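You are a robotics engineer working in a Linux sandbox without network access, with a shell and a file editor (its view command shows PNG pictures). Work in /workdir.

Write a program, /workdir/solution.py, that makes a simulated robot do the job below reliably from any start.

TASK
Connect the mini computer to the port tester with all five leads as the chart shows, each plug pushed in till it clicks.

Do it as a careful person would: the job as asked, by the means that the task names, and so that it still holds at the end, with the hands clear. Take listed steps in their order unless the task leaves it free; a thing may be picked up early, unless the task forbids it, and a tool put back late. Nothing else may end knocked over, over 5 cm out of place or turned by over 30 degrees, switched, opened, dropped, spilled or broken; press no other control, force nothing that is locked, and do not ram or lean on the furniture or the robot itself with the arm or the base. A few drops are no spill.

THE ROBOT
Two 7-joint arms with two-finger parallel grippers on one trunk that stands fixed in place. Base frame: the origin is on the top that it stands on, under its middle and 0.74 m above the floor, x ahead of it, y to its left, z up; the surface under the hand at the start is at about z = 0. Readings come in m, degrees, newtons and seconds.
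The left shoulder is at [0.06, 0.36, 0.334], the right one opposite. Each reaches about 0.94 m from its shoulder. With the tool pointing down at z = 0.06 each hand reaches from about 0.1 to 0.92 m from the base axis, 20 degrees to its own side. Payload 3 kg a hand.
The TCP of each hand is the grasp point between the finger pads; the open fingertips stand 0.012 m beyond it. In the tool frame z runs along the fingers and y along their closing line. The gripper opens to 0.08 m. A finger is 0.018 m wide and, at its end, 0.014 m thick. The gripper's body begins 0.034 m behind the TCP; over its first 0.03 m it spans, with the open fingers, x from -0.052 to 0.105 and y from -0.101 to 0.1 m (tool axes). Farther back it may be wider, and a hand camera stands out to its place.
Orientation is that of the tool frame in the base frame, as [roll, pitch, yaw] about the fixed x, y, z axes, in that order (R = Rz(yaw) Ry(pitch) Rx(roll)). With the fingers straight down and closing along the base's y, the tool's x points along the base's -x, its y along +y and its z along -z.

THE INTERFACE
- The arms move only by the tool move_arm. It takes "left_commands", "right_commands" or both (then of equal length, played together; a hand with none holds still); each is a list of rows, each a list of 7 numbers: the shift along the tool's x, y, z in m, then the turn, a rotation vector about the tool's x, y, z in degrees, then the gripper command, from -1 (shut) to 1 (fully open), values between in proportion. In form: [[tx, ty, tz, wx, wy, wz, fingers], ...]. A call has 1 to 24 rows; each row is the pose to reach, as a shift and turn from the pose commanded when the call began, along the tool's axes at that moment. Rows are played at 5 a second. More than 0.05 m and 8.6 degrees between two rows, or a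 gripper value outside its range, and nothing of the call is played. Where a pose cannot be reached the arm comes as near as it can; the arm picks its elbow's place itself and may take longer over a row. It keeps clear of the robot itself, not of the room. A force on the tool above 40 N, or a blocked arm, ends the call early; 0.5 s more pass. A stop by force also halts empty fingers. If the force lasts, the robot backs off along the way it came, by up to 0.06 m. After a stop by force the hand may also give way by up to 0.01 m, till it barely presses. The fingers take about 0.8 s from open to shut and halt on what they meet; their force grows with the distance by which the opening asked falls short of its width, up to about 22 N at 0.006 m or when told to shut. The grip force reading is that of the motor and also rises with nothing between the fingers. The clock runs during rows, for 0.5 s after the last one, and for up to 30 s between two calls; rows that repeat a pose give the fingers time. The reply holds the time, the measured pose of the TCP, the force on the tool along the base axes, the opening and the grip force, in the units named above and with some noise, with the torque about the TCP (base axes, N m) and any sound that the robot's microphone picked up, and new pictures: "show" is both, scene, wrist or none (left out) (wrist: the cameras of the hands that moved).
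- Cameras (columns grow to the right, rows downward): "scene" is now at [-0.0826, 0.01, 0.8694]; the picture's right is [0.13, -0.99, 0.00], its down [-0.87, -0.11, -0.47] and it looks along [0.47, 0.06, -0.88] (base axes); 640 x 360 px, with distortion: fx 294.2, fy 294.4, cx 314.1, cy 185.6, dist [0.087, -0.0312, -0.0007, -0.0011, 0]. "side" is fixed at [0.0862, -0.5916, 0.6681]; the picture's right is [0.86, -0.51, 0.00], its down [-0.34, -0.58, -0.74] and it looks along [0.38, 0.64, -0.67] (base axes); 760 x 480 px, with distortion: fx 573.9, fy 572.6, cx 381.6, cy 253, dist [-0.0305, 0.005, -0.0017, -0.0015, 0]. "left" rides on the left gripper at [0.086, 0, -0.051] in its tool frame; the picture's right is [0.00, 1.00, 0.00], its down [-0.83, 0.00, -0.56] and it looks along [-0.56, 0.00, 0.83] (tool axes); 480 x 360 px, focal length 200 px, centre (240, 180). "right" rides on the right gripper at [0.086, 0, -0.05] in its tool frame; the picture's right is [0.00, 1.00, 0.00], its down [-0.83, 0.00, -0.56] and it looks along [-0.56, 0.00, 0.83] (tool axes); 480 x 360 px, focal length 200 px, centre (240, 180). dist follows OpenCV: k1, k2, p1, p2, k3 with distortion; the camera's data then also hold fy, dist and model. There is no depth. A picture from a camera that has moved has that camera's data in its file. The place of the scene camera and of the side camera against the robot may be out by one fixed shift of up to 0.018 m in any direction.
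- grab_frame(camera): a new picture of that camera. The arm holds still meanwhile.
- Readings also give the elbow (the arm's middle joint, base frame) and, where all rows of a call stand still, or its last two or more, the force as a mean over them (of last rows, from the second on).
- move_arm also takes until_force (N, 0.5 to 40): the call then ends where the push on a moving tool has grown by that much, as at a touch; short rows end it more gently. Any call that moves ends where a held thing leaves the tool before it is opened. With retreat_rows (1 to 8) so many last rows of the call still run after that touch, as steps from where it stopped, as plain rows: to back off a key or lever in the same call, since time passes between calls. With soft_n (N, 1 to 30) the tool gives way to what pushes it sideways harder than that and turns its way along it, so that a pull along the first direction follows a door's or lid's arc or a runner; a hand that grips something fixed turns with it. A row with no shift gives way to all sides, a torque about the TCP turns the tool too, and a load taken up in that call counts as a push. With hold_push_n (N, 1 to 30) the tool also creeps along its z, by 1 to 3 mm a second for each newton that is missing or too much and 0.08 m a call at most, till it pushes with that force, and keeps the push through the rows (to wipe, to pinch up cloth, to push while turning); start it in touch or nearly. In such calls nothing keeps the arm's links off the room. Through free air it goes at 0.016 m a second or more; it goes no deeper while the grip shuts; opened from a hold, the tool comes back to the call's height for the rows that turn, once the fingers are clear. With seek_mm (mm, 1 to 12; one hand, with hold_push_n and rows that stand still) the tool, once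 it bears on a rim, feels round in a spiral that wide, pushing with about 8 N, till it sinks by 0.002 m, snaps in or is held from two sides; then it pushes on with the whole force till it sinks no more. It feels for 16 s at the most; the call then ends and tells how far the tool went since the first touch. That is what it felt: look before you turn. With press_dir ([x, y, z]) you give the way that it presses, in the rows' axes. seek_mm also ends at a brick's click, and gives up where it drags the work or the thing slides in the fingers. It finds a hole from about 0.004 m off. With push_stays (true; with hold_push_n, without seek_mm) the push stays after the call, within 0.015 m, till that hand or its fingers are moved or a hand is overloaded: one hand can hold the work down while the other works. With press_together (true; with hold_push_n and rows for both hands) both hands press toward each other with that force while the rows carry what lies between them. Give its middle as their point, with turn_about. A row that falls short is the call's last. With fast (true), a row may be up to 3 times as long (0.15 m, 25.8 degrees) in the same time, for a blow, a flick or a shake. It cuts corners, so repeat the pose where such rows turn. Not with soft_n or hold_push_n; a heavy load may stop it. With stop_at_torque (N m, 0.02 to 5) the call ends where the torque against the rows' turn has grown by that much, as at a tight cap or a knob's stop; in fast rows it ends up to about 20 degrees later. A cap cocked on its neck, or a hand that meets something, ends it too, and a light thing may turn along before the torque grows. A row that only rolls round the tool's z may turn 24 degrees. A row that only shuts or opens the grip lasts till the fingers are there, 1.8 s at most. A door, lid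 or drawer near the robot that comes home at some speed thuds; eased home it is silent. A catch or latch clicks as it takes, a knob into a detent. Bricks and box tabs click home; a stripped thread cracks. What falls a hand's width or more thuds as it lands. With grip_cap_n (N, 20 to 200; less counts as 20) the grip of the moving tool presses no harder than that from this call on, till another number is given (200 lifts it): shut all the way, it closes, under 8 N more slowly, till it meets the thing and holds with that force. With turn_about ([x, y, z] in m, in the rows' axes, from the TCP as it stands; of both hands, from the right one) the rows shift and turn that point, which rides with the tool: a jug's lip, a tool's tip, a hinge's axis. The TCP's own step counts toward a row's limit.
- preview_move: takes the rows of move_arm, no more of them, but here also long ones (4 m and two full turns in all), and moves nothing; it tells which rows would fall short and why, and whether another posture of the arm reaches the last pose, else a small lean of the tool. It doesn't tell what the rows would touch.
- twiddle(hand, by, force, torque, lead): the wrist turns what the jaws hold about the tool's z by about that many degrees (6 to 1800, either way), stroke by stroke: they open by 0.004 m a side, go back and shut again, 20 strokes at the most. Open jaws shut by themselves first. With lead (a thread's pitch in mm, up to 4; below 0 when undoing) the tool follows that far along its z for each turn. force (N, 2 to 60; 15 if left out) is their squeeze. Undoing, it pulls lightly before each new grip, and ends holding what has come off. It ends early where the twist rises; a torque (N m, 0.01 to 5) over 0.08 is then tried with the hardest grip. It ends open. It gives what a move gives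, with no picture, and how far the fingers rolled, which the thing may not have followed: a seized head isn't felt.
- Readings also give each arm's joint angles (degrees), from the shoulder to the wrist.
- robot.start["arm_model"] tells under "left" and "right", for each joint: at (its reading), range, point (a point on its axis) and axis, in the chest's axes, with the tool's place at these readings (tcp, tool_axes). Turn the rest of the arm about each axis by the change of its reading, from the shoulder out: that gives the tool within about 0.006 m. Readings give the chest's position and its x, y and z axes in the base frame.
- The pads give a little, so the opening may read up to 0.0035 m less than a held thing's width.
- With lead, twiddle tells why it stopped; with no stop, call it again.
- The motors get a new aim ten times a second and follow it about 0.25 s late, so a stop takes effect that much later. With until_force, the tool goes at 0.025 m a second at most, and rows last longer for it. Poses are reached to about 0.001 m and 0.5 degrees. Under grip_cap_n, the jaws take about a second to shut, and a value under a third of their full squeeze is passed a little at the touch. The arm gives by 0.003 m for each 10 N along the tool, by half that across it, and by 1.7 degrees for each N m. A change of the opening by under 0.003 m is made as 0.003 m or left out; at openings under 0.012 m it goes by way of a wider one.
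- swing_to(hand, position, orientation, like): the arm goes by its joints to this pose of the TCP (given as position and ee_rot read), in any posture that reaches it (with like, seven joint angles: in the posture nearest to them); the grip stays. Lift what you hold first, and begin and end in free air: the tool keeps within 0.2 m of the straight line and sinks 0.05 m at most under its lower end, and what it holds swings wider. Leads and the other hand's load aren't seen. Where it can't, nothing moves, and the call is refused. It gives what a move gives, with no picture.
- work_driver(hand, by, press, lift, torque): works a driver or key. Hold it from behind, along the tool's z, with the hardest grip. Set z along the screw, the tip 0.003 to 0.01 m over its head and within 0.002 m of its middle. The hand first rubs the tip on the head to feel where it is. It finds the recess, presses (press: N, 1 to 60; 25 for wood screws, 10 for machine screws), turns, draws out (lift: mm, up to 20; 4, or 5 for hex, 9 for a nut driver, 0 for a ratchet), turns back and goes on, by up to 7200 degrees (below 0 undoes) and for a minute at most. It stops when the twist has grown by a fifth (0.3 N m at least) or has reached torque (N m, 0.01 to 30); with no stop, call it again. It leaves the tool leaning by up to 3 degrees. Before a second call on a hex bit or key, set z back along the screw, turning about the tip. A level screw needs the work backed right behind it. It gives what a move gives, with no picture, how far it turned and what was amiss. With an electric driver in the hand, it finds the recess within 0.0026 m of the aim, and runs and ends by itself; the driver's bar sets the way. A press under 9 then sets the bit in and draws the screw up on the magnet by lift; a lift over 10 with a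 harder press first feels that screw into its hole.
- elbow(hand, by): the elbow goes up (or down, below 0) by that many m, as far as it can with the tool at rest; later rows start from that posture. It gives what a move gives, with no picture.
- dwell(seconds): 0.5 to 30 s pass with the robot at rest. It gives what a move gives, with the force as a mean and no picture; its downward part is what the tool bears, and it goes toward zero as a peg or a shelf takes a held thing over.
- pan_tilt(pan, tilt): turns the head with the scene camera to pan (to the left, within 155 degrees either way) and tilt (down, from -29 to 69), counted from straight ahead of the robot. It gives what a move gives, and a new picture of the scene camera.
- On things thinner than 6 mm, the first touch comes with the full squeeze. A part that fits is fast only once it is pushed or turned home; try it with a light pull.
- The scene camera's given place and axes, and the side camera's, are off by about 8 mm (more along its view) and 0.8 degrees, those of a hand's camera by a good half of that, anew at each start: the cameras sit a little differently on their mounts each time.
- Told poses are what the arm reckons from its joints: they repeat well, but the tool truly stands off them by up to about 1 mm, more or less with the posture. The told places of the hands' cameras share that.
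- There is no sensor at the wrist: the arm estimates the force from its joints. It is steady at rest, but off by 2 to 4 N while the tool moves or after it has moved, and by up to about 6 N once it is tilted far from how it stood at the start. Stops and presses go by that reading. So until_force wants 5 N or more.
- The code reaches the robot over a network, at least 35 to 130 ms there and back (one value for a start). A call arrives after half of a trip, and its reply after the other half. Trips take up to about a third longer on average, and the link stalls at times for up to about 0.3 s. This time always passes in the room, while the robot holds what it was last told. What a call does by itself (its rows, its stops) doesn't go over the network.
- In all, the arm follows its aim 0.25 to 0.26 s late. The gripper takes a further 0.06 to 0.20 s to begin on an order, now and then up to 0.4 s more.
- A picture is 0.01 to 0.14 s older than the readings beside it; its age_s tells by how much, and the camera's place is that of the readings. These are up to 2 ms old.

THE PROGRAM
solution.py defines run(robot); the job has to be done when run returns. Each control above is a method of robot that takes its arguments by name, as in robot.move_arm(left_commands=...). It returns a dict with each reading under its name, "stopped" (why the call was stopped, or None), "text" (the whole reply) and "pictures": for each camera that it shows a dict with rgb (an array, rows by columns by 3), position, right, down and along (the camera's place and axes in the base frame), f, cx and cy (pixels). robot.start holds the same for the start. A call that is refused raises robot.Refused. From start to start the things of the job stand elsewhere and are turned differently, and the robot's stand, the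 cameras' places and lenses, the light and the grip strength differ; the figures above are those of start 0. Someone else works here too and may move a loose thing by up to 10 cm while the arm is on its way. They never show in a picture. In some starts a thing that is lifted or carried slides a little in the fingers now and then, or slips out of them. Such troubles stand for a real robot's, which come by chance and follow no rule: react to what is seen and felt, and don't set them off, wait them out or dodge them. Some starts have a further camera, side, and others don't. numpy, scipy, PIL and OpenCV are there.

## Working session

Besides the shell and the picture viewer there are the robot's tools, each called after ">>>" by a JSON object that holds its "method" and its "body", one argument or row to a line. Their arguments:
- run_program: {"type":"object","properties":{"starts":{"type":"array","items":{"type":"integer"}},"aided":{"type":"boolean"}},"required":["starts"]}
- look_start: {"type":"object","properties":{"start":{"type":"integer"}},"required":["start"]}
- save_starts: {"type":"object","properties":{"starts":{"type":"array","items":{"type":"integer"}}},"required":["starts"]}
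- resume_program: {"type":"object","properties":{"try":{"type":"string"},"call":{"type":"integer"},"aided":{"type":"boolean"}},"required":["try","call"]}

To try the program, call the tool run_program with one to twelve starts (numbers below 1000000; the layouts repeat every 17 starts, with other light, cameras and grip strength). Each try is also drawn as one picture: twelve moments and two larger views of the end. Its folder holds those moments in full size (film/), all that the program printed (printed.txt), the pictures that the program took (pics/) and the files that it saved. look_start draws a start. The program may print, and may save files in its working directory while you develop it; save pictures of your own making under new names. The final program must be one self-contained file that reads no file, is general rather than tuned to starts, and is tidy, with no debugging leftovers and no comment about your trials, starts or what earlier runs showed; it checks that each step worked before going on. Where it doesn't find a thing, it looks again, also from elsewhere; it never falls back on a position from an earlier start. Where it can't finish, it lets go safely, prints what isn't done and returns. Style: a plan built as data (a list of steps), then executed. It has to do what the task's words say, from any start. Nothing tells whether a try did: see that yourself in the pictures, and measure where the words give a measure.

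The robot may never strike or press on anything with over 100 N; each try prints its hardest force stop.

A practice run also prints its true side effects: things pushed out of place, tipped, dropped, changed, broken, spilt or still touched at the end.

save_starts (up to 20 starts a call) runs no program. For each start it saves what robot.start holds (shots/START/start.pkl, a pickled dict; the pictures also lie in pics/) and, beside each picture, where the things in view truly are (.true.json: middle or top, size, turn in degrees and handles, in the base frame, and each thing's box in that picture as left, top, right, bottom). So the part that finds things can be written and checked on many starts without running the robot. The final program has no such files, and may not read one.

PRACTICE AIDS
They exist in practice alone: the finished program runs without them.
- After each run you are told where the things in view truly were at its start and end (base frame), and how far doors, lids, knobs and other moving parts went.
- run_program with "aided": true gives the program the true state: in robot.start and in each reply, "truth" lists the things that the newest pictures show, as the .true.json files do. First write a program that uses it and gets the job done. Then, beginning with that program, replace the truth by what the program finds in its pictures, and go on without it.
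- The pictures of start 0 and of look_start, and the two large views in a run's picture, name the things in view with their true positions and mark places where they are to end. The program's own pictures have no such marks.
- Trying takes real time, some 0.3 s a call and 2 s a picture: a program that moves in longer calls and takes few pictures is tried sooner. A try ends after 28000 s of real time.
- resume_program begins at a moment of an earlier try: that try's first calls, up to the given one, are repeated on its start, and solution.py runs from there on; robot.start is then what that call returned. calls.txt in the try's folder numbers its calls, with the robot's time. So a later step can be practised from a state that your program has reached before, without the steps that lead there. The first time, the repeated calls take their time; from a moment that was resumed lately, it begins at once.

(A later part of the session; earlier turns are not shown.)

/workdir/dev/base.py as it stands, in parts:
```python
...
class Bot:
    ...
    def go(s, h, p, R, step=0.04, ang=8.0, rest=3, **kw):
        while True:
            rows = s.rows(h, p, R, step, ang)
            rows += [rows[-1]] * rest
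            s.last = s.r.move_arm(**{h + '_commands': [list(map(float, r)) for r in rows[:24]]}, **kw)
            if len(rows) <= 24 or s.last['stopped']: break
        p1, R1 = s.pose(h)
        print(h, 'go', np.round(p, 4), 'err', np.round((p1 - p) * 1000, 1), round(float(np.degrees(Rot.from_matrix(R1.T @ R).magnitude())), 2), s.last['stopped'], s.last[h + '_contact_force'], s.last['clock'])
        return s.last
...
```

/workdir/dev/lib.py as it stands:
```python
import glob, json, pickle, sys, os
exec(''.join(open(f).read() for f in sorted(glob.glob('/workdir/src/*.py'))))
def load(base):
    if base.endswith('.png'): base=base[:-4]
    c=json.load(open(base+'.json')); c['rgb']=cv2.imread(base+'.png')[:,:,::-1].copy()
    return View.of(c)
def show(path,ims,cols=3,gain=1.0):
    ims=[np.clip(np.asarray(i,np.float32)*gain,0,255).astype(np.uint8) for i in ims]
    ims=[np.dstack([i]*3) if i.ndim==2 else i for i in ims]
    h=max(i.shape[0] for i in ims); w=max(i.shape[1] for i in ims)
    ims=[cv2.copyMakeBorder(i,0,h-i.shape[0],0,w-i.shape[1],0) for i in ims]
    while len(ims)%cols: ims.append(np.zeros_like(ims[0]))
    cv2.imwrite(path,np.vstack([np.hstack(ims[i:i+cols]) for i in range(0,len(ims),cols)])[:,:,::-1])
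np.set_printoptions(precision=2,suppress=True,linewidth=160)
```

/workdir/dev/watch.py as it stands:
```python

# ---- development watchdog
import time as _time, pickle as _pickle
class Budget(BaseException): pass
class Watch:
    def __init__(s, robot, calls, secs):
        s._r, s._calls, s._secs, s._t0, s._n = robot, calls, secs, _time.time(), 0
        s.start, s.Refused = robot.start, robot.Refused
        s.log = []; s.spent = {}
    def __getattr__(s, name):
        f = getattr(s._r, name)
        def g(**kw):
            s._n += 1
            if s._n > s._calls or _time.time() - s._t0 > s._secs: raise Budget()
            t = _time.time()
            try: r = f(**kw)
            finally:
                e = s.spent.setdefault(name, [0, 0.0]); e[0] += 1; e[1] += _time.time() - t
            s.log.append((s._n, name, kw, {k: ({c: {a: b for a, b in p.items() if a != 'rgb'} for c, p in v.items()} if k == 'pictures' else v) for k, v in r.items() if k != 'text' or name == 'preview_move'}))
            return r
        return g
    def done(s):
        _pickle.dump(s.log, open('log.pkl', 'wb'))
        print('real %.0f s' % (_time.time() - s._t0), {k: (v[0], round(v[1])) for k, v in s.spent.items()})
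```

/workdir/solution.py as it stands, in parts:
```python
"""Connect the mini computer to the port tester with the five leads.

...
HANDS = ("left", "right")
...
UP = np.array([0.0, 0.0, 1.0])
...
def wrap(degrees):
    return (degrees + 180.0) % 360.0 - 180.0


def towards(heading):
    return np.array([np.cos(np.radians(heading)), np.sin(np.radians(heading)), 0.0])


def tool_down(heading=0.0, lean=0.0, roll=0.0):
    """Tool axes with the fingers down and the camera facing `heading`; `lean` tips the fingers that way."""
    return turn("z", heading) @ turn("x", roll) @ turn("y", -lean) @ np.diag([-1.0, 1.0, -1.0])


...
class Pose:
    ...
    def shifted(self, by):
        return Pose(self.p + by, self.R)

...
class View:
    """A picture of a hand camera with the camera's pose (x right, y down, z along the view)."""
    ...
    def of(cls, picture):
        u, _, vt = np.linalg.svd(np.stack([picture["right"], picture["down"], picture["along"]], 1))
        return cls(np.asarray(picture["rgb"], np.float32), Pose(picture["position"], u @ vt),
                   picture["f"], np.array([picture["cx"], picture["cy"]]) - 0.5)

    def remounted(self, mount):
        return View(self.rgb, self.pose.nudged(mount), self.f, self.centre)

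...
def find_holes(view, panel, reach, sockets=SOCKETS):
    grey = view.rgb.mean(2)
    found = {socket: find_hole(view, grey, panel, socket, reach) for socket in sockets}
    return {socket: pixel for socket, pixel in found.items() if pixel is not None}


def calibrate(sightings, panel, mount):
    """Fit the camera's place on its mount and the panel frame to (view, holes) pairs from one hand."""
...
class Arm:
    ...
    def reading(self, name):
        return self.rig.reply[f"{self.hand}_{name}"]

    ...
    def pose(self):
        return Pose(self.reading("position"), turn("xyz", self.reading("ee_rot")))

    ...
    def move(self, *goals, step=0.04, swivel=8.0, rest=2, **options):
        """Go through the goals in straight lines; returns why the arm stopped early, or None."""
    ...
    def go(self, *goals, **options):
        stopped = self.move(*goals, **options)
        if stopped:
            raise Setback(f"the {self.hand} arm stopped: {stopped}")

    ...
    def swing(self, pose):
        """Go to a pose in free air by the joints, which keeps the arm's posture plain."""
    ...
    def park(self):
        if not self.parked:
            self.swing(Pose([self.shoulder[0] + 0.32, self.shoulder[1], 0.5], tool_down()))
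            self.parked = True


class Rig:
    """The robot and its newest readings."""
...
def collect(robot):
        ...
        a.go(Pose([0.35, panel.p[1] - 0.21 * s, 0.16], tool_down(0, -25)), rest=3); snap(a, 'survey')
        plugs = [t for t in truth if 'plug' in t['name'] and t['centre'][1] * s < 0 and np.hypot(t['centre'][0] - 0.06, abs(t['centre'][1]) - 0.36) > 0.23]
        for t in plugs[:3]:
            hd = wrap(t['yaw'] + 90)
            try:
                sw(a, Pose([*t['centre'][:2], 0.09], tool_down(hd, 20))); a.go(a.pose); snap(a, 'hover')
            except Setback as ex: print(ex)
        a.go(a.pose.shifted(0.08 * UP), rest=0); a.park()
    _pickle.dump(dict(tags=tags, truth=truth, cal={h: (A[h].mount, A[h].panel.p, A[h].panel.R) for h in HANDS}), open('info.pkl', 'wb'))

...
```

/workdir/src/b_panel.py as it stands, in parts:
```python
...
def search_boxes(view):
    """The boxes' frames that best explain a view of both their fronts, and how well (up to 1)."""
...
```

View /workdir/v/a.png

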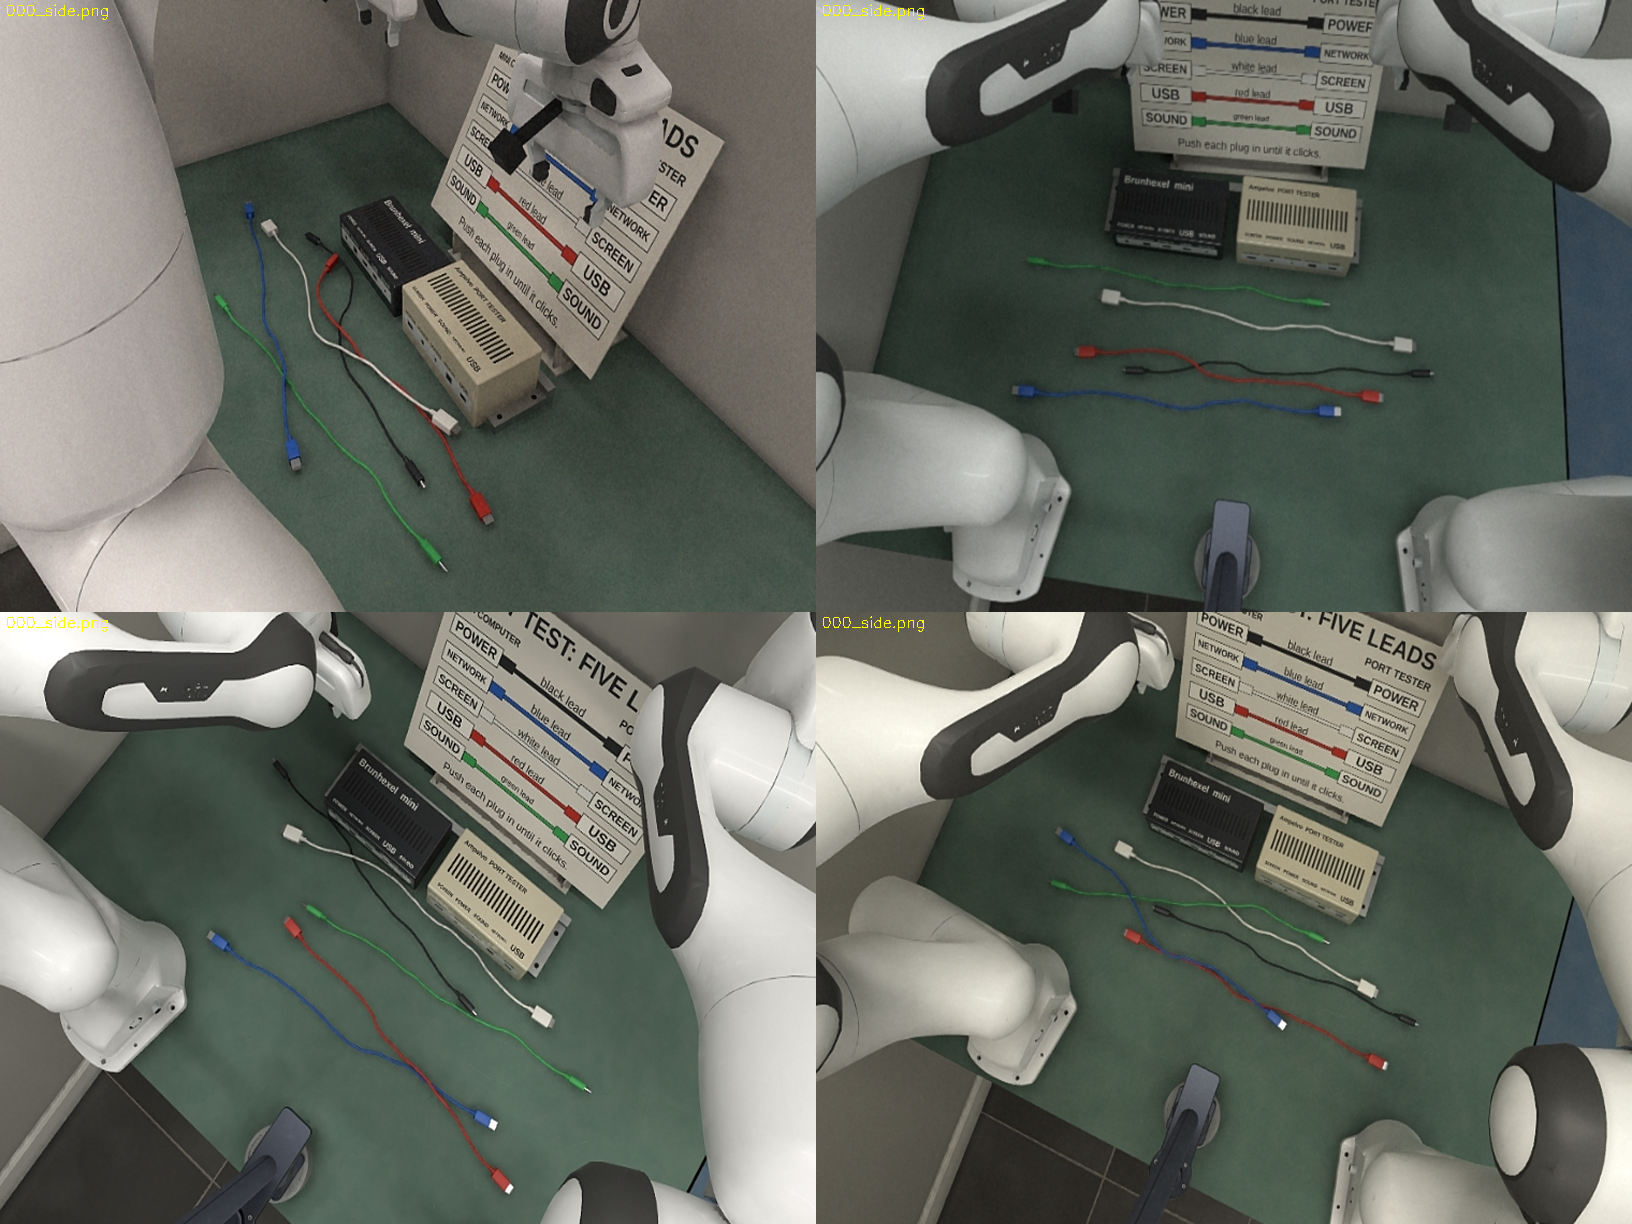

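```bash
cd /workdir; cat > dev/x_hook.py <<'E'

def collect(robot):
    rig = Rig(robot); A = rig.arms; tags = []
    def snap(a, tag):
        r = robot.grab_frame(camera=a.hand); tags.append((robot._n, a.hand, tag, r.get('truth')))
        return View.of(r['pictures'][a.hand]).remounted(a.mount)
    def plugs():
        return [t for t in robot.grab_frame(camera='scene')['truth'] if 'plug' in t['name']]
    def brief(t): return '%s %s h%d t%d' % (t['name'], t['centre'], wrap(t['yaw'] + 90), t['tilt'])
    for a in A.values():
        a.go(Pose([min(a.pose.p[0], 0.5), a.pose.p[1], a.pose.p[2] + 0.08], tool_down()), rest=0); a.park()
    truth = plugs()
    boxes = None
    for a in A.values():
        mid = 0.03 if boxes is None else (boxes['computer'].p[1] + boxes['tester'].p[1]) / 2
        a.swing(Pose([0.30, mid, 0.17], tool_down())); a.go(a.pose)
        v = snap(a, 'acq'); boxes, score = search_boxes(v)
        S = [(v, find_holes(v, boxes, 0.006))]
        boxes, mount, e = calibrate(S, boxes, np.zeros(6))
        s = a.side
        panel = Pose((boxes['computer'].p + boxes['tester'].p) / 2, boxes['computer'].R)
        for x, y, z, yaw, lean in [(-0.05, 0.112 * s, 0.075, 0, 20), (-0.075, 0.14 * s, 0.11, -35 * s, 10), (-0.075, -0.03 * s, 0.11, -35 * s, 15), (-0.05, -0.112 * s, 0.075, 0, 20), (-0.075, -0.15 * s, 0.11, 35 * s, 10)]:
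            a.go(panel @ Pose([x, y, z], tool_down(yaw, lean)), rest=3)
            v = View.of(robot.grab_frame(camera=a.hand)['pictures'][a.hand]); S.append((v, find_holes(v.remounted(mount), boxes, 0.009)))
            boxes, mount, e = calibrate(S, boxes, mount)
        print(a.hand, score, [len(k[1]) for k in S], [(b.p * 1000).round(1) for b in boxes.values()], (mount[:3] * 1000).round(1), np.degrees(mount[3:]).round(2), e)
        a.mount, a.boxes = mount, boxes
        def survey():
            for k in (-1, 1):
                a.go(panel @ Pose([-0.02, 0.21 * s * k, 0.22], tool_down(0, -25))); snap(a, 'survey')
        a.go(a.pose.shifted([0, 0, 0.08]), rest=0); survey()
        a.park()
    _pickle.dump(dict(tags=tags, truth=truth, cal={h: (A[h].mount, {n: (b.p, b.R) for n, b in A[h].boxes.items()}) for h in HANDS}), open('info.pkl', 'wb'))
    for a in A.values():
        near = [t for t in truth if t['centre'][0] > panel.p[0] - 0.11 and 0 < -a.side * (t['centre'][1] - panel.p[1]) < 0.245]
        near.sort(key=lambda t: t['centre'][0])
        if not near: continue
        a.opening = 0.0
        a.swing(panel @ Pose([-0.06, -0.15 * a.side, 0.2], tool_down(0, -25)))
        for t in near[:3]:
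            try:
                def close(c):
                    a.go(Pose([min(c[0] + 0.04, panel.p[0] + 0.02), c[1], 0.12], tool_down(0, -25))); snap(a, 'close')
                    return min([k for k in tags[-1][3] if k['name'] == t['name']], key=lambda k: np.hypot(*np.subtract(k['centre'], c)[:2]))
                t = close(t['centre']); print('before', brief(t))
                c = np.array(t['centre']); q = c - 0.040 * towards(t['yaw'] + 90)
                x = min(q[0] + 0.014, panel.p[0] - 0.016)
                low = Pose([x, q[1], 0.0155], tool_down(0, 20))
                a.go(Pose([min(x, panel.p[0] - 0.04), q[1], 0.11], low.R), Pose([min(x, panel.p[0] - 0.04), q[1], 0.05], low.R), low.shifted(0.015 * UP))
                print(' down', a.move(low, step=0.004, until_force=8), a.pose.p - low.p, a.reading('contact_force'), 'gap', panel.p[0] - x)
                a.go(low.shifted([-0.06, 0, 0]), step=0.01)
                robot.grab_frame(camera='side')
                a.go(a.pose.shifted([0.005, 0, 0.1]), rest=0)
                t2 = close(c - [0.03, 0, 0]); print('after ', brief(t2))
            except (Setback, ValueError) as ex:
                print(ex); a.move(a.pose.shifted([-0.01, 0, 0.1]))
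        a.opening = 0.08
        a.go(a.pose.shifted([0, 0, 0.08]), rest=0); s = a.side; survey(); a.park()
    _pickle.dump(dict(tags=tags, truth=truth, cal={h: (A[h].mount, {n: (b.p, b.R) for n, b in A[h].boxes.items()}) for h in HANDS}), open('info.pkl', 'wb'))

def run(robot):
    w = Watch(robot, 260, 900)
    try: collect(w)
    except Budget: print('BUDGET')
    finally: w.done()
E
cat src/*.py dev/watch.py dev/x_hook.py > solution.py; python3 -c "import ast;ast.parse(open('solution.py').read())"
```

```text
(no output)
```

>>> {"method": "run_program", "body": {
  "starts": [17,25,31,24,23,20,29,19],
  "aided": true
}}

```text
start 17: the program ran to its end; ended at 113 s after 81 calls; force stops 1, the hardest at 40 N; side effects: none; picture: runs/006_start17/film.png
truly, at the start (base frame, m): black lead middle [0.362, 0.062, 0.004]; black plug middle [0.394, 0.296, 0.007], turned 14.0 degrees; black plug middle [0.334, -0.181, 0.006], turned -177.0 degrees; blue lead middle [0.265, 0.176, 0.003]; blue plug middle [0.322, 0.432, 0.007], turned -13.0 degrees; blue plug middle [0.207, -0.078, 0.007], turned 169.0 degrees; white lead middle [0.347, 0.109, 0.004]; white plug middle [0.337, 0.365, 0.006], turned 6.0 degrees; white plug middle [0.407, -0.141, 0.007], turned -160.0 degrees; red lead middle [0.369, -0.009, 0.005]; red plug middle [0.401, 0.218, 0.009], turned -57.0 degrees; red plug middle [0.382, -0.259, 0.005], turned 176.0 degrees; green lead middle [0.255, -0.02, 0.002]; green plug middle [0.204, 0.236, 0.005], turned 10.0 degrees; green plug middle [0.303, -0.277, 0.005], turned -169.0 degrees; wiring chart middle [0.663, -0.004, 0.158], turned -90.0 degrees
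truly, at the end (base frame, m): black lead middle [0.355, 0.056, 0.002]; black plug middle [0.399, 0.293, 0.006], turned 9.0 degrees; black plug middle [0.28, -0.181, 0.006], turned 178.0 degrees; blue lead middle [0.265, 0.176, 0.003]; blue plug middle [0.322, 0.432, 0.007], turned -13.0 degrees; blue plug middle [0.207, -0.078, 0.007], turned 169.0 degrees; white lead middle [0.324, 0.108, 0.003]; white plug middle [0.337, 0.365, 0.006], turned 6.0 degrees; white plug middle [0.356, -0.142, 0.006], turned -150.0 degrees; red lead middle [0.375, -0.011, 0.005]; red plug middle [0.418, 0.226, 0.007], turned -35.0 degrees; red plug middle [0.382, -0.259, 0.005], turned 176.0 degrees; green lead middle [0.25, -0.021, 0.002]; green plug middle [0.204, 0.236, 0.005], turned 10.0 degrees; green plug middle [0.302, -0.276, 0.005], turned -158.0 degrees
left 0.8850598335266113 [10, 6, 5, 7, 6, 5] [array([ 4.354e+02,  1.633e+02, -3.000e-01]), array([ 4.359e+02, -6.060e+01, -3.000e-01])] [-3.  -0.8  1. ] [ 0.03  0.13 -0.31] 0.1139534334568566
right 0.8771678805351257 [10, 6, 5, 7, 6, 5] [array([ 4.341e+02,  1.618e+02, -3.000e-01]), array([ 4.34e+02, -6.25e+01, -3.00e-01])] [ 1.   1.1 -1.7] [ 0.59  0.37 -0.26] 0.05946320487328194
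before black plug [0.334, -0.181, 0.006] h-87 t90
 down None [ 2.93438250e-04 -4.51813902e-05 -1.00000000e-04] [1.9, -1.1, 3.2] gap 0.08991257638447375
after  black plug [0.28, -0.181, 0.006] h-92 t90
before white plug [0.408, -0.141, 0.007] h-69 t88
 down stopped in row 5 (left hand): the force on the tool changed by as much as was asked; the commanded pose now lies on the row's line, as far along as the tool got [-0.00016528 -0.00084322  0.0037    ] [-0.4, 0.1, 1.8] gap 0.028153856116568066
after  white plug [0.356, -0.142, 0.006] h-60 t90
before red plug [0.399, 0.214, 0.009] h30 t90
 down stopped in row 3 (right hand): the force on the tool changed by as much as was asked; the commanded pose now lies on the row's line, as far along as the tool got [-0.00115898  0.0012      0.013     ] [-0.4, -0.6, 1.6] gap 0.05746015428613355
the right arm stopped: stopped in row 3 (right hand): the force on the tool passed its limit at 40 N (the readings are from after the stop); the commanded pose is now the measured one
real 168 s {'move_arm': (43, 105), 'swing_to': (10, 21), 'grab_frame': (28, 38)}

start 25: the program ran to its end; ended at 119 s after 84 calls; force stops 0; side effects: none; picture: runs/006_start25/film.png
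truly, at the start (base frame, m): black lead middle [0.326, 0.04, 0.002]; black plug middle [0.32, 0.292, 0.006], turned 1.0 degrees; black plug middle [0.329, -0.211, 0.006], turned -179.0 degrees; blue lead middle [0.365, -0.061, 0.003]; blue plug middle [0.402, 0.191, 0.007], turned 3.0 degrees; blue plug middle [0.319, -0.314, 0.007], turned 170.0 degrees; white lead middle [0.403, -0.055, 0.002]; white plug middle [0.373, 0.207, 0.006], turned 0.0 degrees; white plug middle [0.435, -0.316, 0.006], turned -172.0 degrees; red lead middle [0.263, -0.018, 0.002]; red plug middle [0.261, 0.235, 0.005], turned 0.0 degrees; red plug middle [0.264, -0.27, 0.005], turned -180.0 degrees; green lead middle [0.357, 0.118, 0.002]; green plug middle [0.333, 0.378, 0.005], turned 6.0 degrees; green plug middle [0.383, -0.14, 0.005], turned -179.0 degrees; wiring chart middle [0.656, 0.106, 0.158], turned -90.0 degrees
truly, at the end (base frame, m): black lead middle [0.315, 0.04, 0.002]; black plug middle [0.319, 0.292, 0.006], turned -4.0 degrees; black plug middle [0.326, -0.212, 0.006], turned -173.0 degrees; blue lead middle [0.341, -0.063, 0.004]; blue plug middle [0.35, 0.196, 0.007], turned 4.0 degrees; blue plug middle [0.32, -0.322, 0.007], turned 171.0 degrees; white lead middle [0.386, -0.053, 0.002]; white plug middle [0.331, 0.204, 0.006], turned 0.0 degrees; white plug middle [0.435, -0.313, 0.006], turned -173.0 degrees; red lead middle [0.263, -0.018, 0.002]; red plug middle [0.261, 0.235, 0.005], turned 0.0 degrees; red plug middle [0.264, -0.27, 0.005], turned -180.0 degrees; green lead middle [0.334, 0.116, 0.002]; green plug middle [0.333, 0.376, 0.005], turned -5.0 degrees; green plug middle [0.338, -0.143, 0.005], turned 177.0 degrees
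left 0.8937795162200928 [10, 6, 5, 7, 6, 5] [array([434.3, 161.4,   0.7]), array([434.4, -62.7,   0.7])] [ 1.6  0.3 -1.7] [-0.07  0.44 -0.56] 0.06345550707287373
right 0.8437690138816833 [10, 6, 7, 6, 6, 7] [array([ 4.374e+02,  1.608e+02, -1.000e-01]), array([ 4.375e+02, -6.320e+01, -1.000e-01])] [  0.8  -3.6 -10.4] [0.46 0.04 0.17] 0.06316278344452542
before green plug [0.383, -0.14, 0.005] h-89 t90
 down None [ 4.98096257e-04 -9.39078063e-05  8.00000000e-04] [-1.0, -0.9, 1.9] gap 0.049929337816907615
after  green plug [0.338, -0.143, 0.005] h-92 t90
before white plug [0.373, 0.207, 0.006] h90 t90
 down stopped in row 3 (right hand): the force on the tool changed by as much as was asked; the commanded pose now lies on the row's line, as far along as the tool got [0.     0.0004 0.0089] [-0.3, -0.9, -1.9] gap 0.05923124155941628
after  white plug [0.373, 0.207, 0.006] h90 t90
before blue plug [0.401, 0.189, 0.007] h83 t90
 down None [ 3.74773736e-04  1.84606565e-06 -6.00000000e-04] [-1.3, -0.5, -0.9] gap 0.03610601529562213
after  blue plug [0.35, 0.196, 0.007] h94 t90
real 181 s {'move_arm': (44, 112), 'swing_to': (10, 23), 'grab_frame': (30, 42)}

start 31: the program ran to its end; ended at 140 s after 102 calls; force stops 0; side effects: none; picture: runs/006_start31/film.png
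truly, at the start (base frame, m): black lead middle [0.331, -0.063, 0.004]; black plug middle [0.303, 0.186, 0.008], turned 1.0 degrees; black plug middle [0.378, -0.31, 0.006], turned -171.0 degrees; blue lead middle [0.311, 0.151, 0.004]; blue plug middle [0.262, 0.407, 0.007], turned 10.0 degrees; blue plug middle [0.36, -0.104, 0.007], turned -171.0 degrees; white lead middle [0.341, 0.108, 0.003]; white plug middle [0.376, 0.369, 0.006], turned -7.0 degrees; white plug middle [0.311, -0.153, 0.006], turned -177.0 degrees; red lead middle [0.346, -0.07, 0.003]; red plug middle [0.341, 0.181, 0.005], turned 6.0 degrees; red plug middle [0.344, -0.322, 0.005], turned 180.0 degrees; green lead middle [0.281, 0.001, 0.002]; green plug middle [0.338, 0.255, 0.005], turned -12.0 degrees; green plug middle [0.221, -0.253, 0.005], turned 167.0 degrees; wiring chart middle [0.602, 0.019, 0.158], turned -90.0 degrees
truly, at the end (base frame, m): black lead middle [0.299, -0.067, 0.005]; black plug middle [0.243, 0.177, 0.007], turned 11.0 degrees; black plug middle [0.376, -0.306, 0.006], turned -155.0 degrees; blue lead middle [0.274, 0.15, 0.004]; blue plug middle [0.263, 0.409, 0.007], turned 4.0 degrees; blue plug middle [0.31, -0.106, 0.007], turned -172.0 degrees; white lead middle [0.299, 0.096, 0.003]; white plug middle [0.374, 0.345, 0.006], turned -24.0 degrees; white plug middle [0.252, -0.161, 0.006], turned 170.0 degrees; red lead middle [0.308, -0.074, 0.003]; red plug middle [0.283, 0.175, 0.005], turned 3.0 degrees; red plug middle [0.344, -0.321, 0.005], turned -177.0 degrees; green lead middle [0.261, 0.003, 0.002]; green plug middle [0.277, 0.262, 0.005], turned -6.0 degrees; green plug middle [0.22, -0.254, 0.005], turned 174.0 degrees
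left 0.850007176399231 [10, 6, 5, 7, 6, 5] [array([384.2, 161.8,   0.9]), array([384.7, -62.4,   0.9])] [ 0.1  2.5 -4.5] [ 0.18 -0.26  0.01] 0.15289124338332383
right 0.8510525226593018 [10, 6, 5, 7, 6, 5] [array([3.857e+02, 1.612e+02, 2.000e-01]), array([ 3.86e+02, -6.27e+01,  2.00e-01])] [ 2.2 -1.2  4.1] [ 0.12 -0.11  0.24] 0.05954309774506328
before white plug [0.311, -0.153, 0.006] h-87 t90
 down None [2.93438250e-04 5.48186098e-05 0.00000000e+00] [-0.2, -0.2, 0.5] gap 0.06381097845915235
after  white plug [0.254, -0.151, 0.006] h-98 t90
before blue plug [0.36, -0.104, 0.007] h-81 t89
 down stopped in row 4 (left hand): the force on the tool changed by as much as was asked; the commanded pose now lies on the row's line, as far along as the tool got [-0.00034262 -0.00050753  0.0074    ] [-1.1, 1.3, 1.1] gap 0.01897491881104385
after  blue plug [0.305, -0.106, 0.009] h-101 t92
before black plug [0.305, 0.178, 0.007] h88 t88
 down None [-0.00040402  0.00027563  0.0013    ] [0.4, -1.8, 5.2] gap 0.06911352007753463
after  black plug [0.244, 0.177, 0.007] h100 t87
before green plug [0.338, 0.255, 0.005] h79 t90
 down None [ 3.23598151e-05 -3.34912662e-04  0.00000000e+00] [-1.3, -1.3, -0.9] gap 0.042349900024496345
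after  green plug [0.276, 0.258, 0.005] h93 t90
before red plug [0.341, 0.172, 0.005] h83 t87
 down stopped in row 6 (right hand): the force on the tool changed by as much as was asked; the commanded pose now lies on the row's line, as far along as the tool got [0.00057477 0.00060185 0.0025    ] [-1.1, -2.6, 2.4] gap 0.03659231394564044
after  red plug [0.283, 0.175, 0.005] h93 t87
real 235 s {'move_arm': (56, 158), 'swing_to': (10, 21), 'grab_frame': (36, 52)}

start 24: the program ran to its end; ended at 86 s after 59 calls; force stops 0; side effects: none; picture: runs/006_start24/film.png
truly, at the start (base frame, m): black lead middle [0.335, -0.044, 0.002]; black plug middle [0.322, 0.208, 0.006], turned 3.0 degrees; black plug middle [0.346, -0.295, 0.006], turned -177.0 degrees; blue lead middle [0.232, -0.027, 0.002]; blue plug middle [0.182, 0.228, 0.007], turned 11.0 degrees; blue plug middle [0.279, -0.282, 0.007], turned -176.0 degrees; white lead middle [0.391, 0.065, 0.003]; white plug middle [0.381, 0.325, 0.006], turned 4.0 degrees; white plug middle [0.405, -0.196, 0.006], turned -177.0 degrees; red lead middle [0.369, 0.146, 0.003]; red plug middle [0.324, 0.395, 0.005], turned 10.0 degrees; red plug middle [0.414, -0.102, 0.005], turned -171.0 degrees; green lead middle [0.255, 0.068, 0.003]; green plug middle [0.274, 0.328, 0.005], turned -3.0 degrees; green plug middle [0.224, -0.191, 0.005], turned 172.0 degrees; mini computer middle [0.491, 0.162, 0.028], turned -90.0 degrees
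truly, at the end (base frame, m): black lead middle [0.335, -0.044, 0.002]; black plug middle [0.322, 0.208, 0.006], turned 3.0 degrees; black plug middle [0.346, -0.295, 0.006], turned -177.0 degrees; blue lead middle [0.232, -0.027, 0.002]; blue plug middle [0.182, 0.228, 0.007], turned 11.0 degrees; blue plug middle [0.279, -0.282, 0.007], turned -176.0 degrees; white lead middle [0.391, 0.065, 0.003]; white plug middle [0.381, 0.325, 0.006], turned 4.0 degrees; white plug middle [0.405, -0.196, 0.006], turned -177.0 degrees; red lead middle [0.369, 0.146, 0.003]; red plug middle [0.324, 0.395, 0.005], turned 10.0 degrees; red plug middle [0.414, -0.102, 0.005], turned -171.0 degrees; green lead middle [0.255, 0.068, 0.003]; green plug middle [0.274, 0.328, 0.005], turned -3.0 degrees; green plug middle [0.224, -0.191, 0.005], turned 172.0 degrees
left 0.8727561235427856 [10, 6, 6, 7, 6, 5] [array([434.9, 160.5,   0.8]), array([434.7, -63.4,   0.8])] [ 2.4 -0.6  7.4] [-0.01  0.16 -0.05] 0.05537113030027285
right 0.8871790766716003 [10, 6, 5, 7, 6, 6] [array([4.371e+02, 1.617e+02, 1.000e-01]), array([ 4.373e+02, -6.240e+01,  1.000e-01])] [ 0.1 -2.4 -1.3] [0.24 0.07 0.37] 0.06234947148412573
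before red plug [0.414, -0.102, 0.005] h-81 t87
 down stopped in row 4 (left hand): the force on the tool changed by as much as was asked; the commanded pose now lies on the row's line, as far along as the tool got [ 0.00075738 -0.00150753  0.0096    ] [-0.7, -0.3, -0.5] gap 0.01943720223603157
after  red plug [0.414, -0.102, 0.005] h-81 t87
real 108 s {'move_arm': (29, 58), 'swing_to': (8, 18), 'grab_frame': (22, 28)}

start 23: the program crashed; ended at 17 s after 11 calls; force stops 0; side effects: none; picture: runs/006_start23/film.png
truly, at the start (base frame, m): black lead middle [0.388, 0.051, 0.002]; black plug middle [0.334, 0.297, 0.006], turned 12.0 degrees; black plug middle [0.439, -0.195, 0.006], turned -168.0 degrees; blue lead middle [0.246, 0.092, 0.002]; blue plug middle [0.224, 0.352, 0.007], turned 5.0 degrees; blue plug middle [0.266, -0.169, 0.007], turned -175.0 degrees; white lead middle [0.402, 0.153, 0.003]; white plug middle [0.393, 0.416, 0.006], turned 2.0 degrees; white plug middle [0.408, -0.111, 0.006], turned -177.0 degrees; red lead middle [0.207, 0.023, 0.002]; red plug middle [0.194, 0.275, 0.005], turned 3.0 degrees; red plug middle [0.217, -0.229, 0.005], turned -177.0 degrees; green lead middle [0.276, 0.186, 0.002]; green plug middle [0.272, 0.447, 0.005], turned 0.0 degrees; green plug middle [0.276, -0.075, 0.005], turned -180.0 degrees; port tester middle [0.491, 0.038, 0.039], turned -90.0 degrees
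truly, at the end (base frame, m): black lead middle [0.388, 0.051, 0.002]; black plug middle [0.334, 0.297, 0.006], turned 12.0 degrees; black plug middle [0.439, -0.195, 0.006], turned -168.0 degrees; blue lead middle [0.246, 0.092, 0.002]; blue plug middle [0.224, 0.352, 0.007], turned 5.0 degrees; blue plug middle [0.266, -0.169, 0.007], turned -175.0 degrees; white lead middle [0.402, 0.153, 0.003]; white plug middle [0.393, 0.416, 0.006], turned 2.0 degrees; white plug middle [0.408, -0.111, 0.006], turned -177.0 degrees; red lead middle [0.207, 0.023, 0.002]; red plug middle [0.194, 0.275, 0.005], turned 3.0 degrees; red plug middle [0.217, -0.229, 0.005], turned -177.0 degrees; green lead middle [0.276, 0.186, 0.002]; green plug middle [0.272, 0.447, 0.005], turned 0.0 degrees; green plug middle [0.276, -0.075, 0.005], turned -180.0 degrees; mini computer middle [0.491, 0.262, 0.028], turned -90.0 degrees
real 22 s {'move_arm': (5, 9), 'swing_to': (3, 5), 'grab_frame': (3, 5)}
Traceback (most recent call last):
  File "solution.py", line 425, in run
    try: collect(w)
         ~~~~~~~^^^
  File "solution.py", line 385, in collect
    a.go(panel @ Pose([x, y, z], tool_down(yaw, lean)), rest=3)
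    ~~~~^^^^^^^^^^^^^^^^^^^^^^^^^^^^^^^^^^^^^^^^^^^^^^^^^^^^^^^
  File "solution.py", line 292, in go
    raise Setback(f"the {self.hand} arm stopped: {stopped}")
<run_path>.Setback: the left arm stopped: the pose is out of reach

start 20: the program ran to its end; ended at 96 s after 68 calls; force stops 0; side effects: none; picture: runs/006_start20/film.png
truly, at the start (base frame, m): black lead middle [0.398, 0.157, 0.004]; black plug middle [0.462, 0.393, 0.006], turned -9.0 degrees; black plug middle [0.345, -0.084, 0.006], turned 163.0 degrees; blue lead middle [0.18, 0.027, 0.002]; blue plug middle [0.164, 0.288, 0.007], turned 3.0 degrees; blue plug middle [0.194, -0.234, 0.007], turned -177.0 degrees; white lead middle [0.405, 0.042, 0.002]; white plug middle [0.382, 0.305, 0.006], turned 1.0 degrees; white plug middle [0.418, -0.222, 0.006], turned -175.0 degrees; red lead middle [0.283, -0.027, 0.002]; red plug middle [0.251, 0.223, 0.005], turned 7.0 degrees; red plug middle [0.312, -0.278, 0.005], turned -173.0 degrees; green lead middle [0.362, 0.158, 0.002]; green plug middle [0.329, 0.414, 0.005], turned 8.0 degrees; green plug middle [0.398, -0.096, 0.005], turned 179.0 degrees; wiring chart middle [0.664, 0.021, 0.158], turned -89.0 degrees
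truly, at the end (base frame, m): black lead middle [0.374, 0.155, 0.004]; black plug middle [0.46, 0.392, 0.006], turned -20.0 degrees; black plug middle [0.3, -0.085, 0.006], turned 176.0 degrees; blue lead middle [0.18, 0.027, 0.002]; blue plug middle [0.164, 0.288, 0.007], turned 3.0 degrees; blue plug middle [0.194, -0.234, 0.007], turned -177.0 degrees; white lead middle [0.405, 0.042, 0.002]; white plug middle [0.382, 0.305, 0.006], turned 1.0 degrees; white plug middle [0.418, -0.222, 0.006], turned -175.0 degrees; red lead middle [0.282, -0.027, 0.002]; red plug middle [0.251, 0.223, 0.005], turned 7.0 degrees; red plug middle [0.312, -0.278, 0.005], turned -173.0 degrees; green lead middle [0.353, 0.157, 0.002]; green plug middle [0.329, 0.414, 0.005], turned 8.0 degrees; green plug middle [0.327, -0.092, 0.005], turned 152.0 degrees
left 0.8850377202033997 [10, 6, 5, 7, 6, 5] [array([434.9, 160.6,  -0. ]), array([434.8, -63.2,  -0. ])] [-3.7 -0.3  1.4] [-0.04  0.04 -0.09] 0.06563129435673432
right 0.880050539970398 [10, 6, 7, 7, 6, 7] [array([437.5, 160.3,   0.5]), array([437.3, -63.5,   0.5])] [ 2.1 -5.5 -5.3] [-0.38 -0.17 -0.06] 0.05458391658925166
before black plug [0.345, -0.084, 0.006] h-107 t90
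 down None [ 1.05131811e-04 -1.52190239e-04 -1.00000000e-04] [0.3, 0.2, -1.3] gap 0.07232432063704991
after  black plug [0.3, -0.085, 0.006] h-95 t90
before green plug [0.398, -0.096, 0.005] h-91 t90
 down stopped in row 4 (left hand): the force on the tool changed by as much as was asked; the commanded pose now lies on the row's line, as far along as the tool got [-9.80962575e-05  6.06092194e-04  6.30000000e-03] [-1.8, 0.2, 0.7] gap 0.03032109256846799
after  green plug [0.327, -0.092, 0.005] h-118 t90
real 141 s {'move_arm': (35, 87), 'swing_to': (8, 17), 'grab_frame': (25, 32)}

start 29: the program ran to its end; ended at 82 s after 59 calls; force stops 0; side effects: none; picture: runs/006_start29/film.png
truly, at the start (base frame, m): black lead middle [0.278, -0.066, 0.002]; black plug middle [0.268, 0.186, 0.006], turned 3.0 degrees; black plug middle [0.283, -0.318, 0.006], turned -178.0 degrees; blue lead middle [0.242, 0.163, 0.005]; blue plug middle [0.312, 0.409, 0.007], turned -10.0 degrees; blue plug middle [0.19, -0.088, 0.007], turned 166.0 degrees; white lead middle [0.321, 0.034, 0.002]; white plug middle [0.335, 0.295, 0.006], turned -3.0 degrees; white plug middle [0.301, -0.229, 0.006], turned 177.0 degrees; red lead middle [0.206, -0.033, 0.002]; red plug middle [0.209, 0.219, 0.005], turned -1.0 degrees; red plug middle [0.201, -0.286, 0.005], turned 179.0 degrees; green lead middle [0.299, 0.139, 0.003]; green plug middle [0.232, 0.39, 0.005], turned 7.0 degrees; green plug middle [0.342, -0.115, 0.005], turned -179.0 degrees; port tester middle [0.441, -0.062, 0.039], turned -90.0 degrees
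truly, at the end (base frame, m): black lead middle [0.277, -0.066, 0.002]; black plug middle [0.268, 0.186, 0.006], turned 3.0 degrees; black plug middle [0.283, -0.318, 0.006], turned -178.0 degrees; blue lead middle [0.242, 0.163, 0.005]; blue plug middle [0.312, 0.41, 0.007], turned -11.0 degrees; blue plug middle [0.19, -0.088, 0.007], turned 166.0 degrees; white lead middle [0.31, 0.033, 0.002]; white plug middle [0.335, 0.294, 0.006], turned -2.0 degrees; white plug middle [0.3, -0.228, 0.006], turned -170.0 degrees; red lead middle [0.206, -0.033, 0.002]; red plug middle [0.209, 0.219, 0.005], turned -1.0 degrees; red plug middle [0.201, -0.286, 0.005], turned 179.0 degrees; green lead middle [0.289, 0.137, 0.003]; green plug middle [0.231, 0.391, 0.005], turned 8.0 degrees; green plug middle [0.292, -0.117, 0.005], turned 167.0 degrees
left 0.8612712621688843 [10, 6, 7, 7, 6, 6] [array([385.5, 162.3,   1.9]), array([385.6, -61.8,   1.9])] [-1.1 -4.1  2.8] [-0.06 -0.02  0.06] 0.11187603686470027
right 0.8678021430969238 [10, 6, 5, 7, 6, 5] [array([ 3.844e+02,  1.621e+02, -3.000e-01]), array([ 3.847e+02, -6.180e+01, -3.000e-01])] [ 1.9  2.2 -0.2] [-0.31 -0.05 -0.43] 0.0684230278014013
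before green plug [0.342, -0.115, 0.005] h-89 t90
 down stopped in row 6 (left hand): the force on the tool changed by as much as was asked; the commanded pose now lies on the row's line, as far along as the tool got [-0.0006019  -0.00039391  0.0026    ] [-2.2, -0.5, 1.4] gap 0.025601934650663072
after  green plug [0.292, -0.117, 0.005] h-103 t90
real 112 s {'move_arm': (29, 62), 'swing_to': (8, 17), 'grab_frame': (22, 30)}

start 19: the program ran to its end; ended at 93 s after 68 calls; force stops 0; side effects: none; picture: runs/006_start19/film.png
truly, at the start (base frame, m): black lead middle [0.318, -0.095, 0.003]; black plug middle [0.344, 0.147, 0.007], turned 7.0 degrees; black plug middle [0.302, -0.34, 0.006], turned -170.0 degrees; blue lead middle [0.241, -0.151, 0.002]; blue plug middle [0.219, 0.11, 0.007], turned 5.0 degrees; blue plug middle [0.263, -0.412, 0.007], turned -174.0 degrees; white lead middle [0.402, -0.071, 0.002]; white plug middle [0.389, 0.192, 0.006], turned 3.0 degrees; white plug middle [0.413, -0.334, 0.006], turned -177.0 degrees; red lead middle [0.265, -0.054, 0.002]; red plug middle [0.262, 0.198, 0.005], turned 0.0 degrees; red plug middle [0.267, -0.307, 0.005], turned -180.0 degrees; green lead middle [0.336, 0.064, 0.005]; green plug middle [0.399, 0.318, 0.005], turned -63.0 degrees; green plug middle [0.28, -0.191, 0.005], turned -116.0 degrees; wiring chart middle [0.661, -0.05, 0.158], turned -90.0 degrees
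truly, at the end (base frame, m): black lead middle [0.303, -0.093, 0.003]; black plug middle [0.29, 0.153, 0.006], turned 8.0 degrees; black plug middle [0.301, -0.343, 0.006], turned -171.0 degrees; blue lead middle [0.241, -0.151, 0.002]; blue plug middle [0.219, 0.11, 0.007], turned 5.0 degrees; blue plug middle [0.263, -0.412, 0.007], turned -174.0 degrees; white lead middle [0.384, -0.067, 0.002]; white plug middle [0.337, 0.192, 0.006], turned 3.0 degrees; white plug middle [0.413, -0.329, 0.006], turned -178.0 degrees; red lead middle [0.265, -0.054, 0.002]; red plug middle [0.262, 0.198, 0.005], turned 0.0 degrees; red plug middle [0.267, -0.307, 0.005], turned -180.0 degrees; green lead middle [0.308, 0.062, 0.005]; green plug middle [0.394, 0.298, 0.005], turned -177.0 degrees; green plug middle [0.279, -0.196, 0.005], turned -135.0 degrees
left 0.850549042224884 [10, 6, 5, 7, 6, 5] [array([4.343e+02, 6.230e+01, 4.000e-01]), array([ 4.342e+02, -1.618e+02,  4.000e-01])] [-1.  -1.  -0.1] [0.21 0.07 0.08] 0.05450980567596275
right 0.8539794087409973 [10, 6, 5, 7, 6, 5] [array([4.348e+02, 6.020e+01, 2.000e-01]), array([ 4.353e+02, -1.637e+02,  2.000e-01])] [ 0.2  2.4 -3.9] [-0.43 -0.01 -0.3 ] 0.06904336647858145
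before black plug [0.344, 0.147, 0.007] h97 t88
 down None [ 1.25226264e-04  1.84606565e-06 -2.00000000e-04] [0.4, -1.2, 1.4] gap 0.06880694076407573
after  black plug [0.29, 0.153, 0.007] h97 t88
before white plug [0.389, 0.192, 0.006] h93 t90
 down None [0.00040656 0.00014518 0.0006    ] [-0.6, -1.0, 2.0] gap 0.026588276250563814
after  white plug [0.337, 0.192, 0.006] h93 t90
real 132 s {'move_arm': (35, 79), 'swing_to': (8, 16), 'grab_frame': (25, 33)}
```

```bash
cd /workdir; python3 - <<'E'
import pickle
L=pickle.load(open('runs/006_start23/log.pkl','rb'))
for n,name,kw,r in L:
    if 'left_position' in r: print(n,name,r['left_position'],r['left_ee_rot'],r['left_joint angles'],r['stopped'])
E
python3 -c "
import pickle
s=pickle.load(open('/workdir/shots/0/start.pkl','rb')); print(s['arm_model'])"
cat > dev/t2.py <<'E'
exec(open('/workdir/dev/lib.py').read())
def runviews(d):
    info=pickle.load(open(d+'/info.pkl','rb')); out=[]
    for n,h,tag,truth in info['tags']:
        f='%s/pics/%03d_%s.png'%(d,n,h)
        if not os.path.exists(f): print('missing',f); continue
        out.append((tag,h,load(f).remounted(info['cal'][h][0]),truth))
    info['boxes']={h:{n:Pose(*b) for n,b in info['cal'][h][1].items()} for h in HANDS}
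    return info,out
E
python3 - <<'E'
exec(open('/workdir/dev/t2.py').read())
ims=[]
for s in (17,25,31):
    info,vs=runviews('/workdir/runs/006_start%d'%s)
    ims+=[v.rgb for t,h,v,_ in vs if t=='survey'][-4:-2]+[v.rgb for t,h,v,_ in vs if t=='survey'][-2:]
show('/workdir/v/a.png',ims,4,1.3)
E
```

```text
1 move_arm [0.444, 0.5289, 0.402] [-180.0, 0.1, -179.9] [-22.8, -25.0, -0.8, 133.9, -0.3, 71.0, -23.4] None
2 swing_to [0.3795, 0.3601, 0.5002] [179.9, 0.3, -179.9] [-0.2, -42.6, 0.1, 132.3, 0.0, 90.0, 0.0] None
3 move_arm [0.3799, 0.3602, 0.4998] [-179.9, 0.0, -179.9] [-0.2, -42.4, 0.0, 132.2, 0.1, 90.1, -0.1] None
4 swing_to [0.38, 0.3602, 0.4998] [180.0, 0.0, -179.9] [-0.2, -42.4, 0.0, 132.2, 0.1, 90.1, -0.1] None
6 swing_to [0.3002, 0.0305, 0.1695] [179.8, 0.0, -179.8] [42.7, -6.7, 11.6, 154.3, 2.3, 32.5, 52.5] None
7 move_arm [0.3003, 0.0304, 0.1699] [179.9, -0.1, -179.9] [42.7, -6.8, 11.6, 154.3, 2.5, 32.5, 52.3] None
9 move_arm [0.3852, 0.2636, 0.0751] [179.9, 20.1, -179.7] [-56.2, 14.1, 58.7, 159.0, -119.7, 13.9, 118.1] None
11 move_arm [0.3676, 0.2832, 0.0974] [179.5, 13.3, 157.3] [-52.1, 2.0, 45.9, 167.3, -83.3, -4.6, 54.7] None
{'left': {'at': [1.08, -4.8, 2.18, 131.03, 0.21, 53.72, 3.05], 'range': [[-164.0, 164.0], [-99.0, 99.0], [-164.0, 164.0], [6.0, 174.0], [-164.0, 164.0], [-33.0, 179.0], [-209.0, 119.0]], 'point': [[0.06, 0.36, 0.0], [0.06, 0.36, 0.0], [0.0335, 0.3605, 0.3149], [0.1156, 0.3558, 0.3218], [0.4736, 0.336, 0.1614], [0.4736, 0.336, 0.1614], [0.5616, 0.3312, 0.0545]], 'axis': [[0.0, 0.0, -1.0], [0.0189, 0.9998, 0.0], [0.0837, -0.0016, -0.9965], [0.0568, 0.9984, 0.0032], [-0.8055, 0.0439, 0.591], [0.0546, 0.9985, 0.0002], [-0.0009, -0.0002, 1.0]], 'slides': [False, False, False, False, False, False, False], 'tcp': [0.5617, 0.3312, -0.0455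], 'tool_axes': [[-1.0, 0.0014, -0.0009], [0.0014, 1.0, 0.0002], [0.0009, 0.0002, -1.0]]}, 'right': {'at': [18.38, -0.1, 4.56, 125.91, 0.0, 54.18, 22.93], 'range': [[-164.0, 164.0], [-99.0, 99.0], [-164.0, 164.0], [6.0, 174.0], [-164.0, 164.0], [-33.0, 179.0], [-209.0, 119.0]], 'point': [[0.06, -0.36, 0.0], [0.06, -0.36, 0.0], [0.0595, -0.3602, 0.316], [0.1354, -0.328, 0.3162], [0.4667, -0.1879, 0.1584], [0.4667, -0.1879, 0.1584], [0.5478, -0.1536, 0.0514]], 'axis': [[0.0, 0.0, 1.0], [-0.3153, 0.949, 0.0], [-0.0017, -0.0006, 1.0], [-0.3897, 0.9209, -0.0001], [0.7469, 0.316, -0.5851], [-0.3897, 0.921, -0.0001], [0.0002, 0.0, -1.0]], 'slides': [False, False, False, False, False, False, False], 'tcp': [0.5478, -0.1536, -0.0486], 'tool_axes': [[-1.0, 0.0, -0.0002], [0.0, 1.0, 0.0], [0.0002, 0.0, -1.0]]}}
missing /workdir/runs/006_start17/pics/008_left.png
missing /workdir/runs/006_start17/pics/023_left.png
missing /workdir/runs/006_start17/pics/027_right.png
missing /workdir/runs/006_start17/pics/040_right.png
missing /workdir/runs/006_start17/pics/046_left.png
missing /workdir/runs/006_start17/pics/053_left.png
missing /workdir/runs/006_start17/pics/062_left.png
missing /workdir/runs/006_start17/pics/065_left.png
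missing /workdir/runs/006_start17/pics/067_left.png
missing /workdir/runs/006_start17/pics/071_right.png
missing /workdir/runs/006_start17/pics/078_right.png
missing /workdir/runs/006_start17/pics/080_right.png
missing /workdir/runs/006_start25/pics/008_left.png
missing /workdir/runs/006_start25/pics/023_left.png
missing /workdir/runs/006_start25/pics/027_right.png
missing /workdir/runs/006_start25/pics/040_right.png
missing /workdir/runs/006_start25/pics/046_left.png
missing /workdir/runs/006_start25/pics/053_left.png
missing /workdir/runs/006_start25/pics/056_left.png
missing /workdir/runs/006_start25/pics/058_left.png
missing /workdir/runs/006_start25/pics/062_right.png
missing /workdir/runs/006_start25/pics/069_right.png
missing /workdir/runs/006_start25/pics/071_right.png
missing /workdir/runs/006_start25/pics/078_right.png
missing /workdir/runs/006_start25/pics/081_right.png
missing /workdir/runs/006_start25/pics/083_right.png
missing /workdir/runs/006_start31/pics/008_left.png
missing /workdir/runs/006_start31/pics/023_left.png
missing /workdir/runs/006_start31/pics/027_right.png
missing /workdir/runs/006_start31/pics/040_right.png
missing /workdir/runs/006_start31/pics/046_left.png
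missing /workdir/runs/006_start31/pics/053_left.png
missing /workdir/runs/006_start31/pics/062_left.png
missing /workdir/runs/006_start31/pics/065_left.png
missing /workdir/runs/006_start31/pics/067_left.png
missing /workdir/runs/006_start31/pics/071_right.png
missing /workdir/runs/006_start31/pics/078_right.png
missing /workdir/runs/006_start31/pics/080_right.png
missing /workdir/runs/006_start31/pics/087_right.png
missing /workdir/runs/006_start31/pics/089_right.png
missing /workdir/runs/006_start31/pics/099_right.png
missing /workdir/runs/006_start31/pics/101_right.png
```

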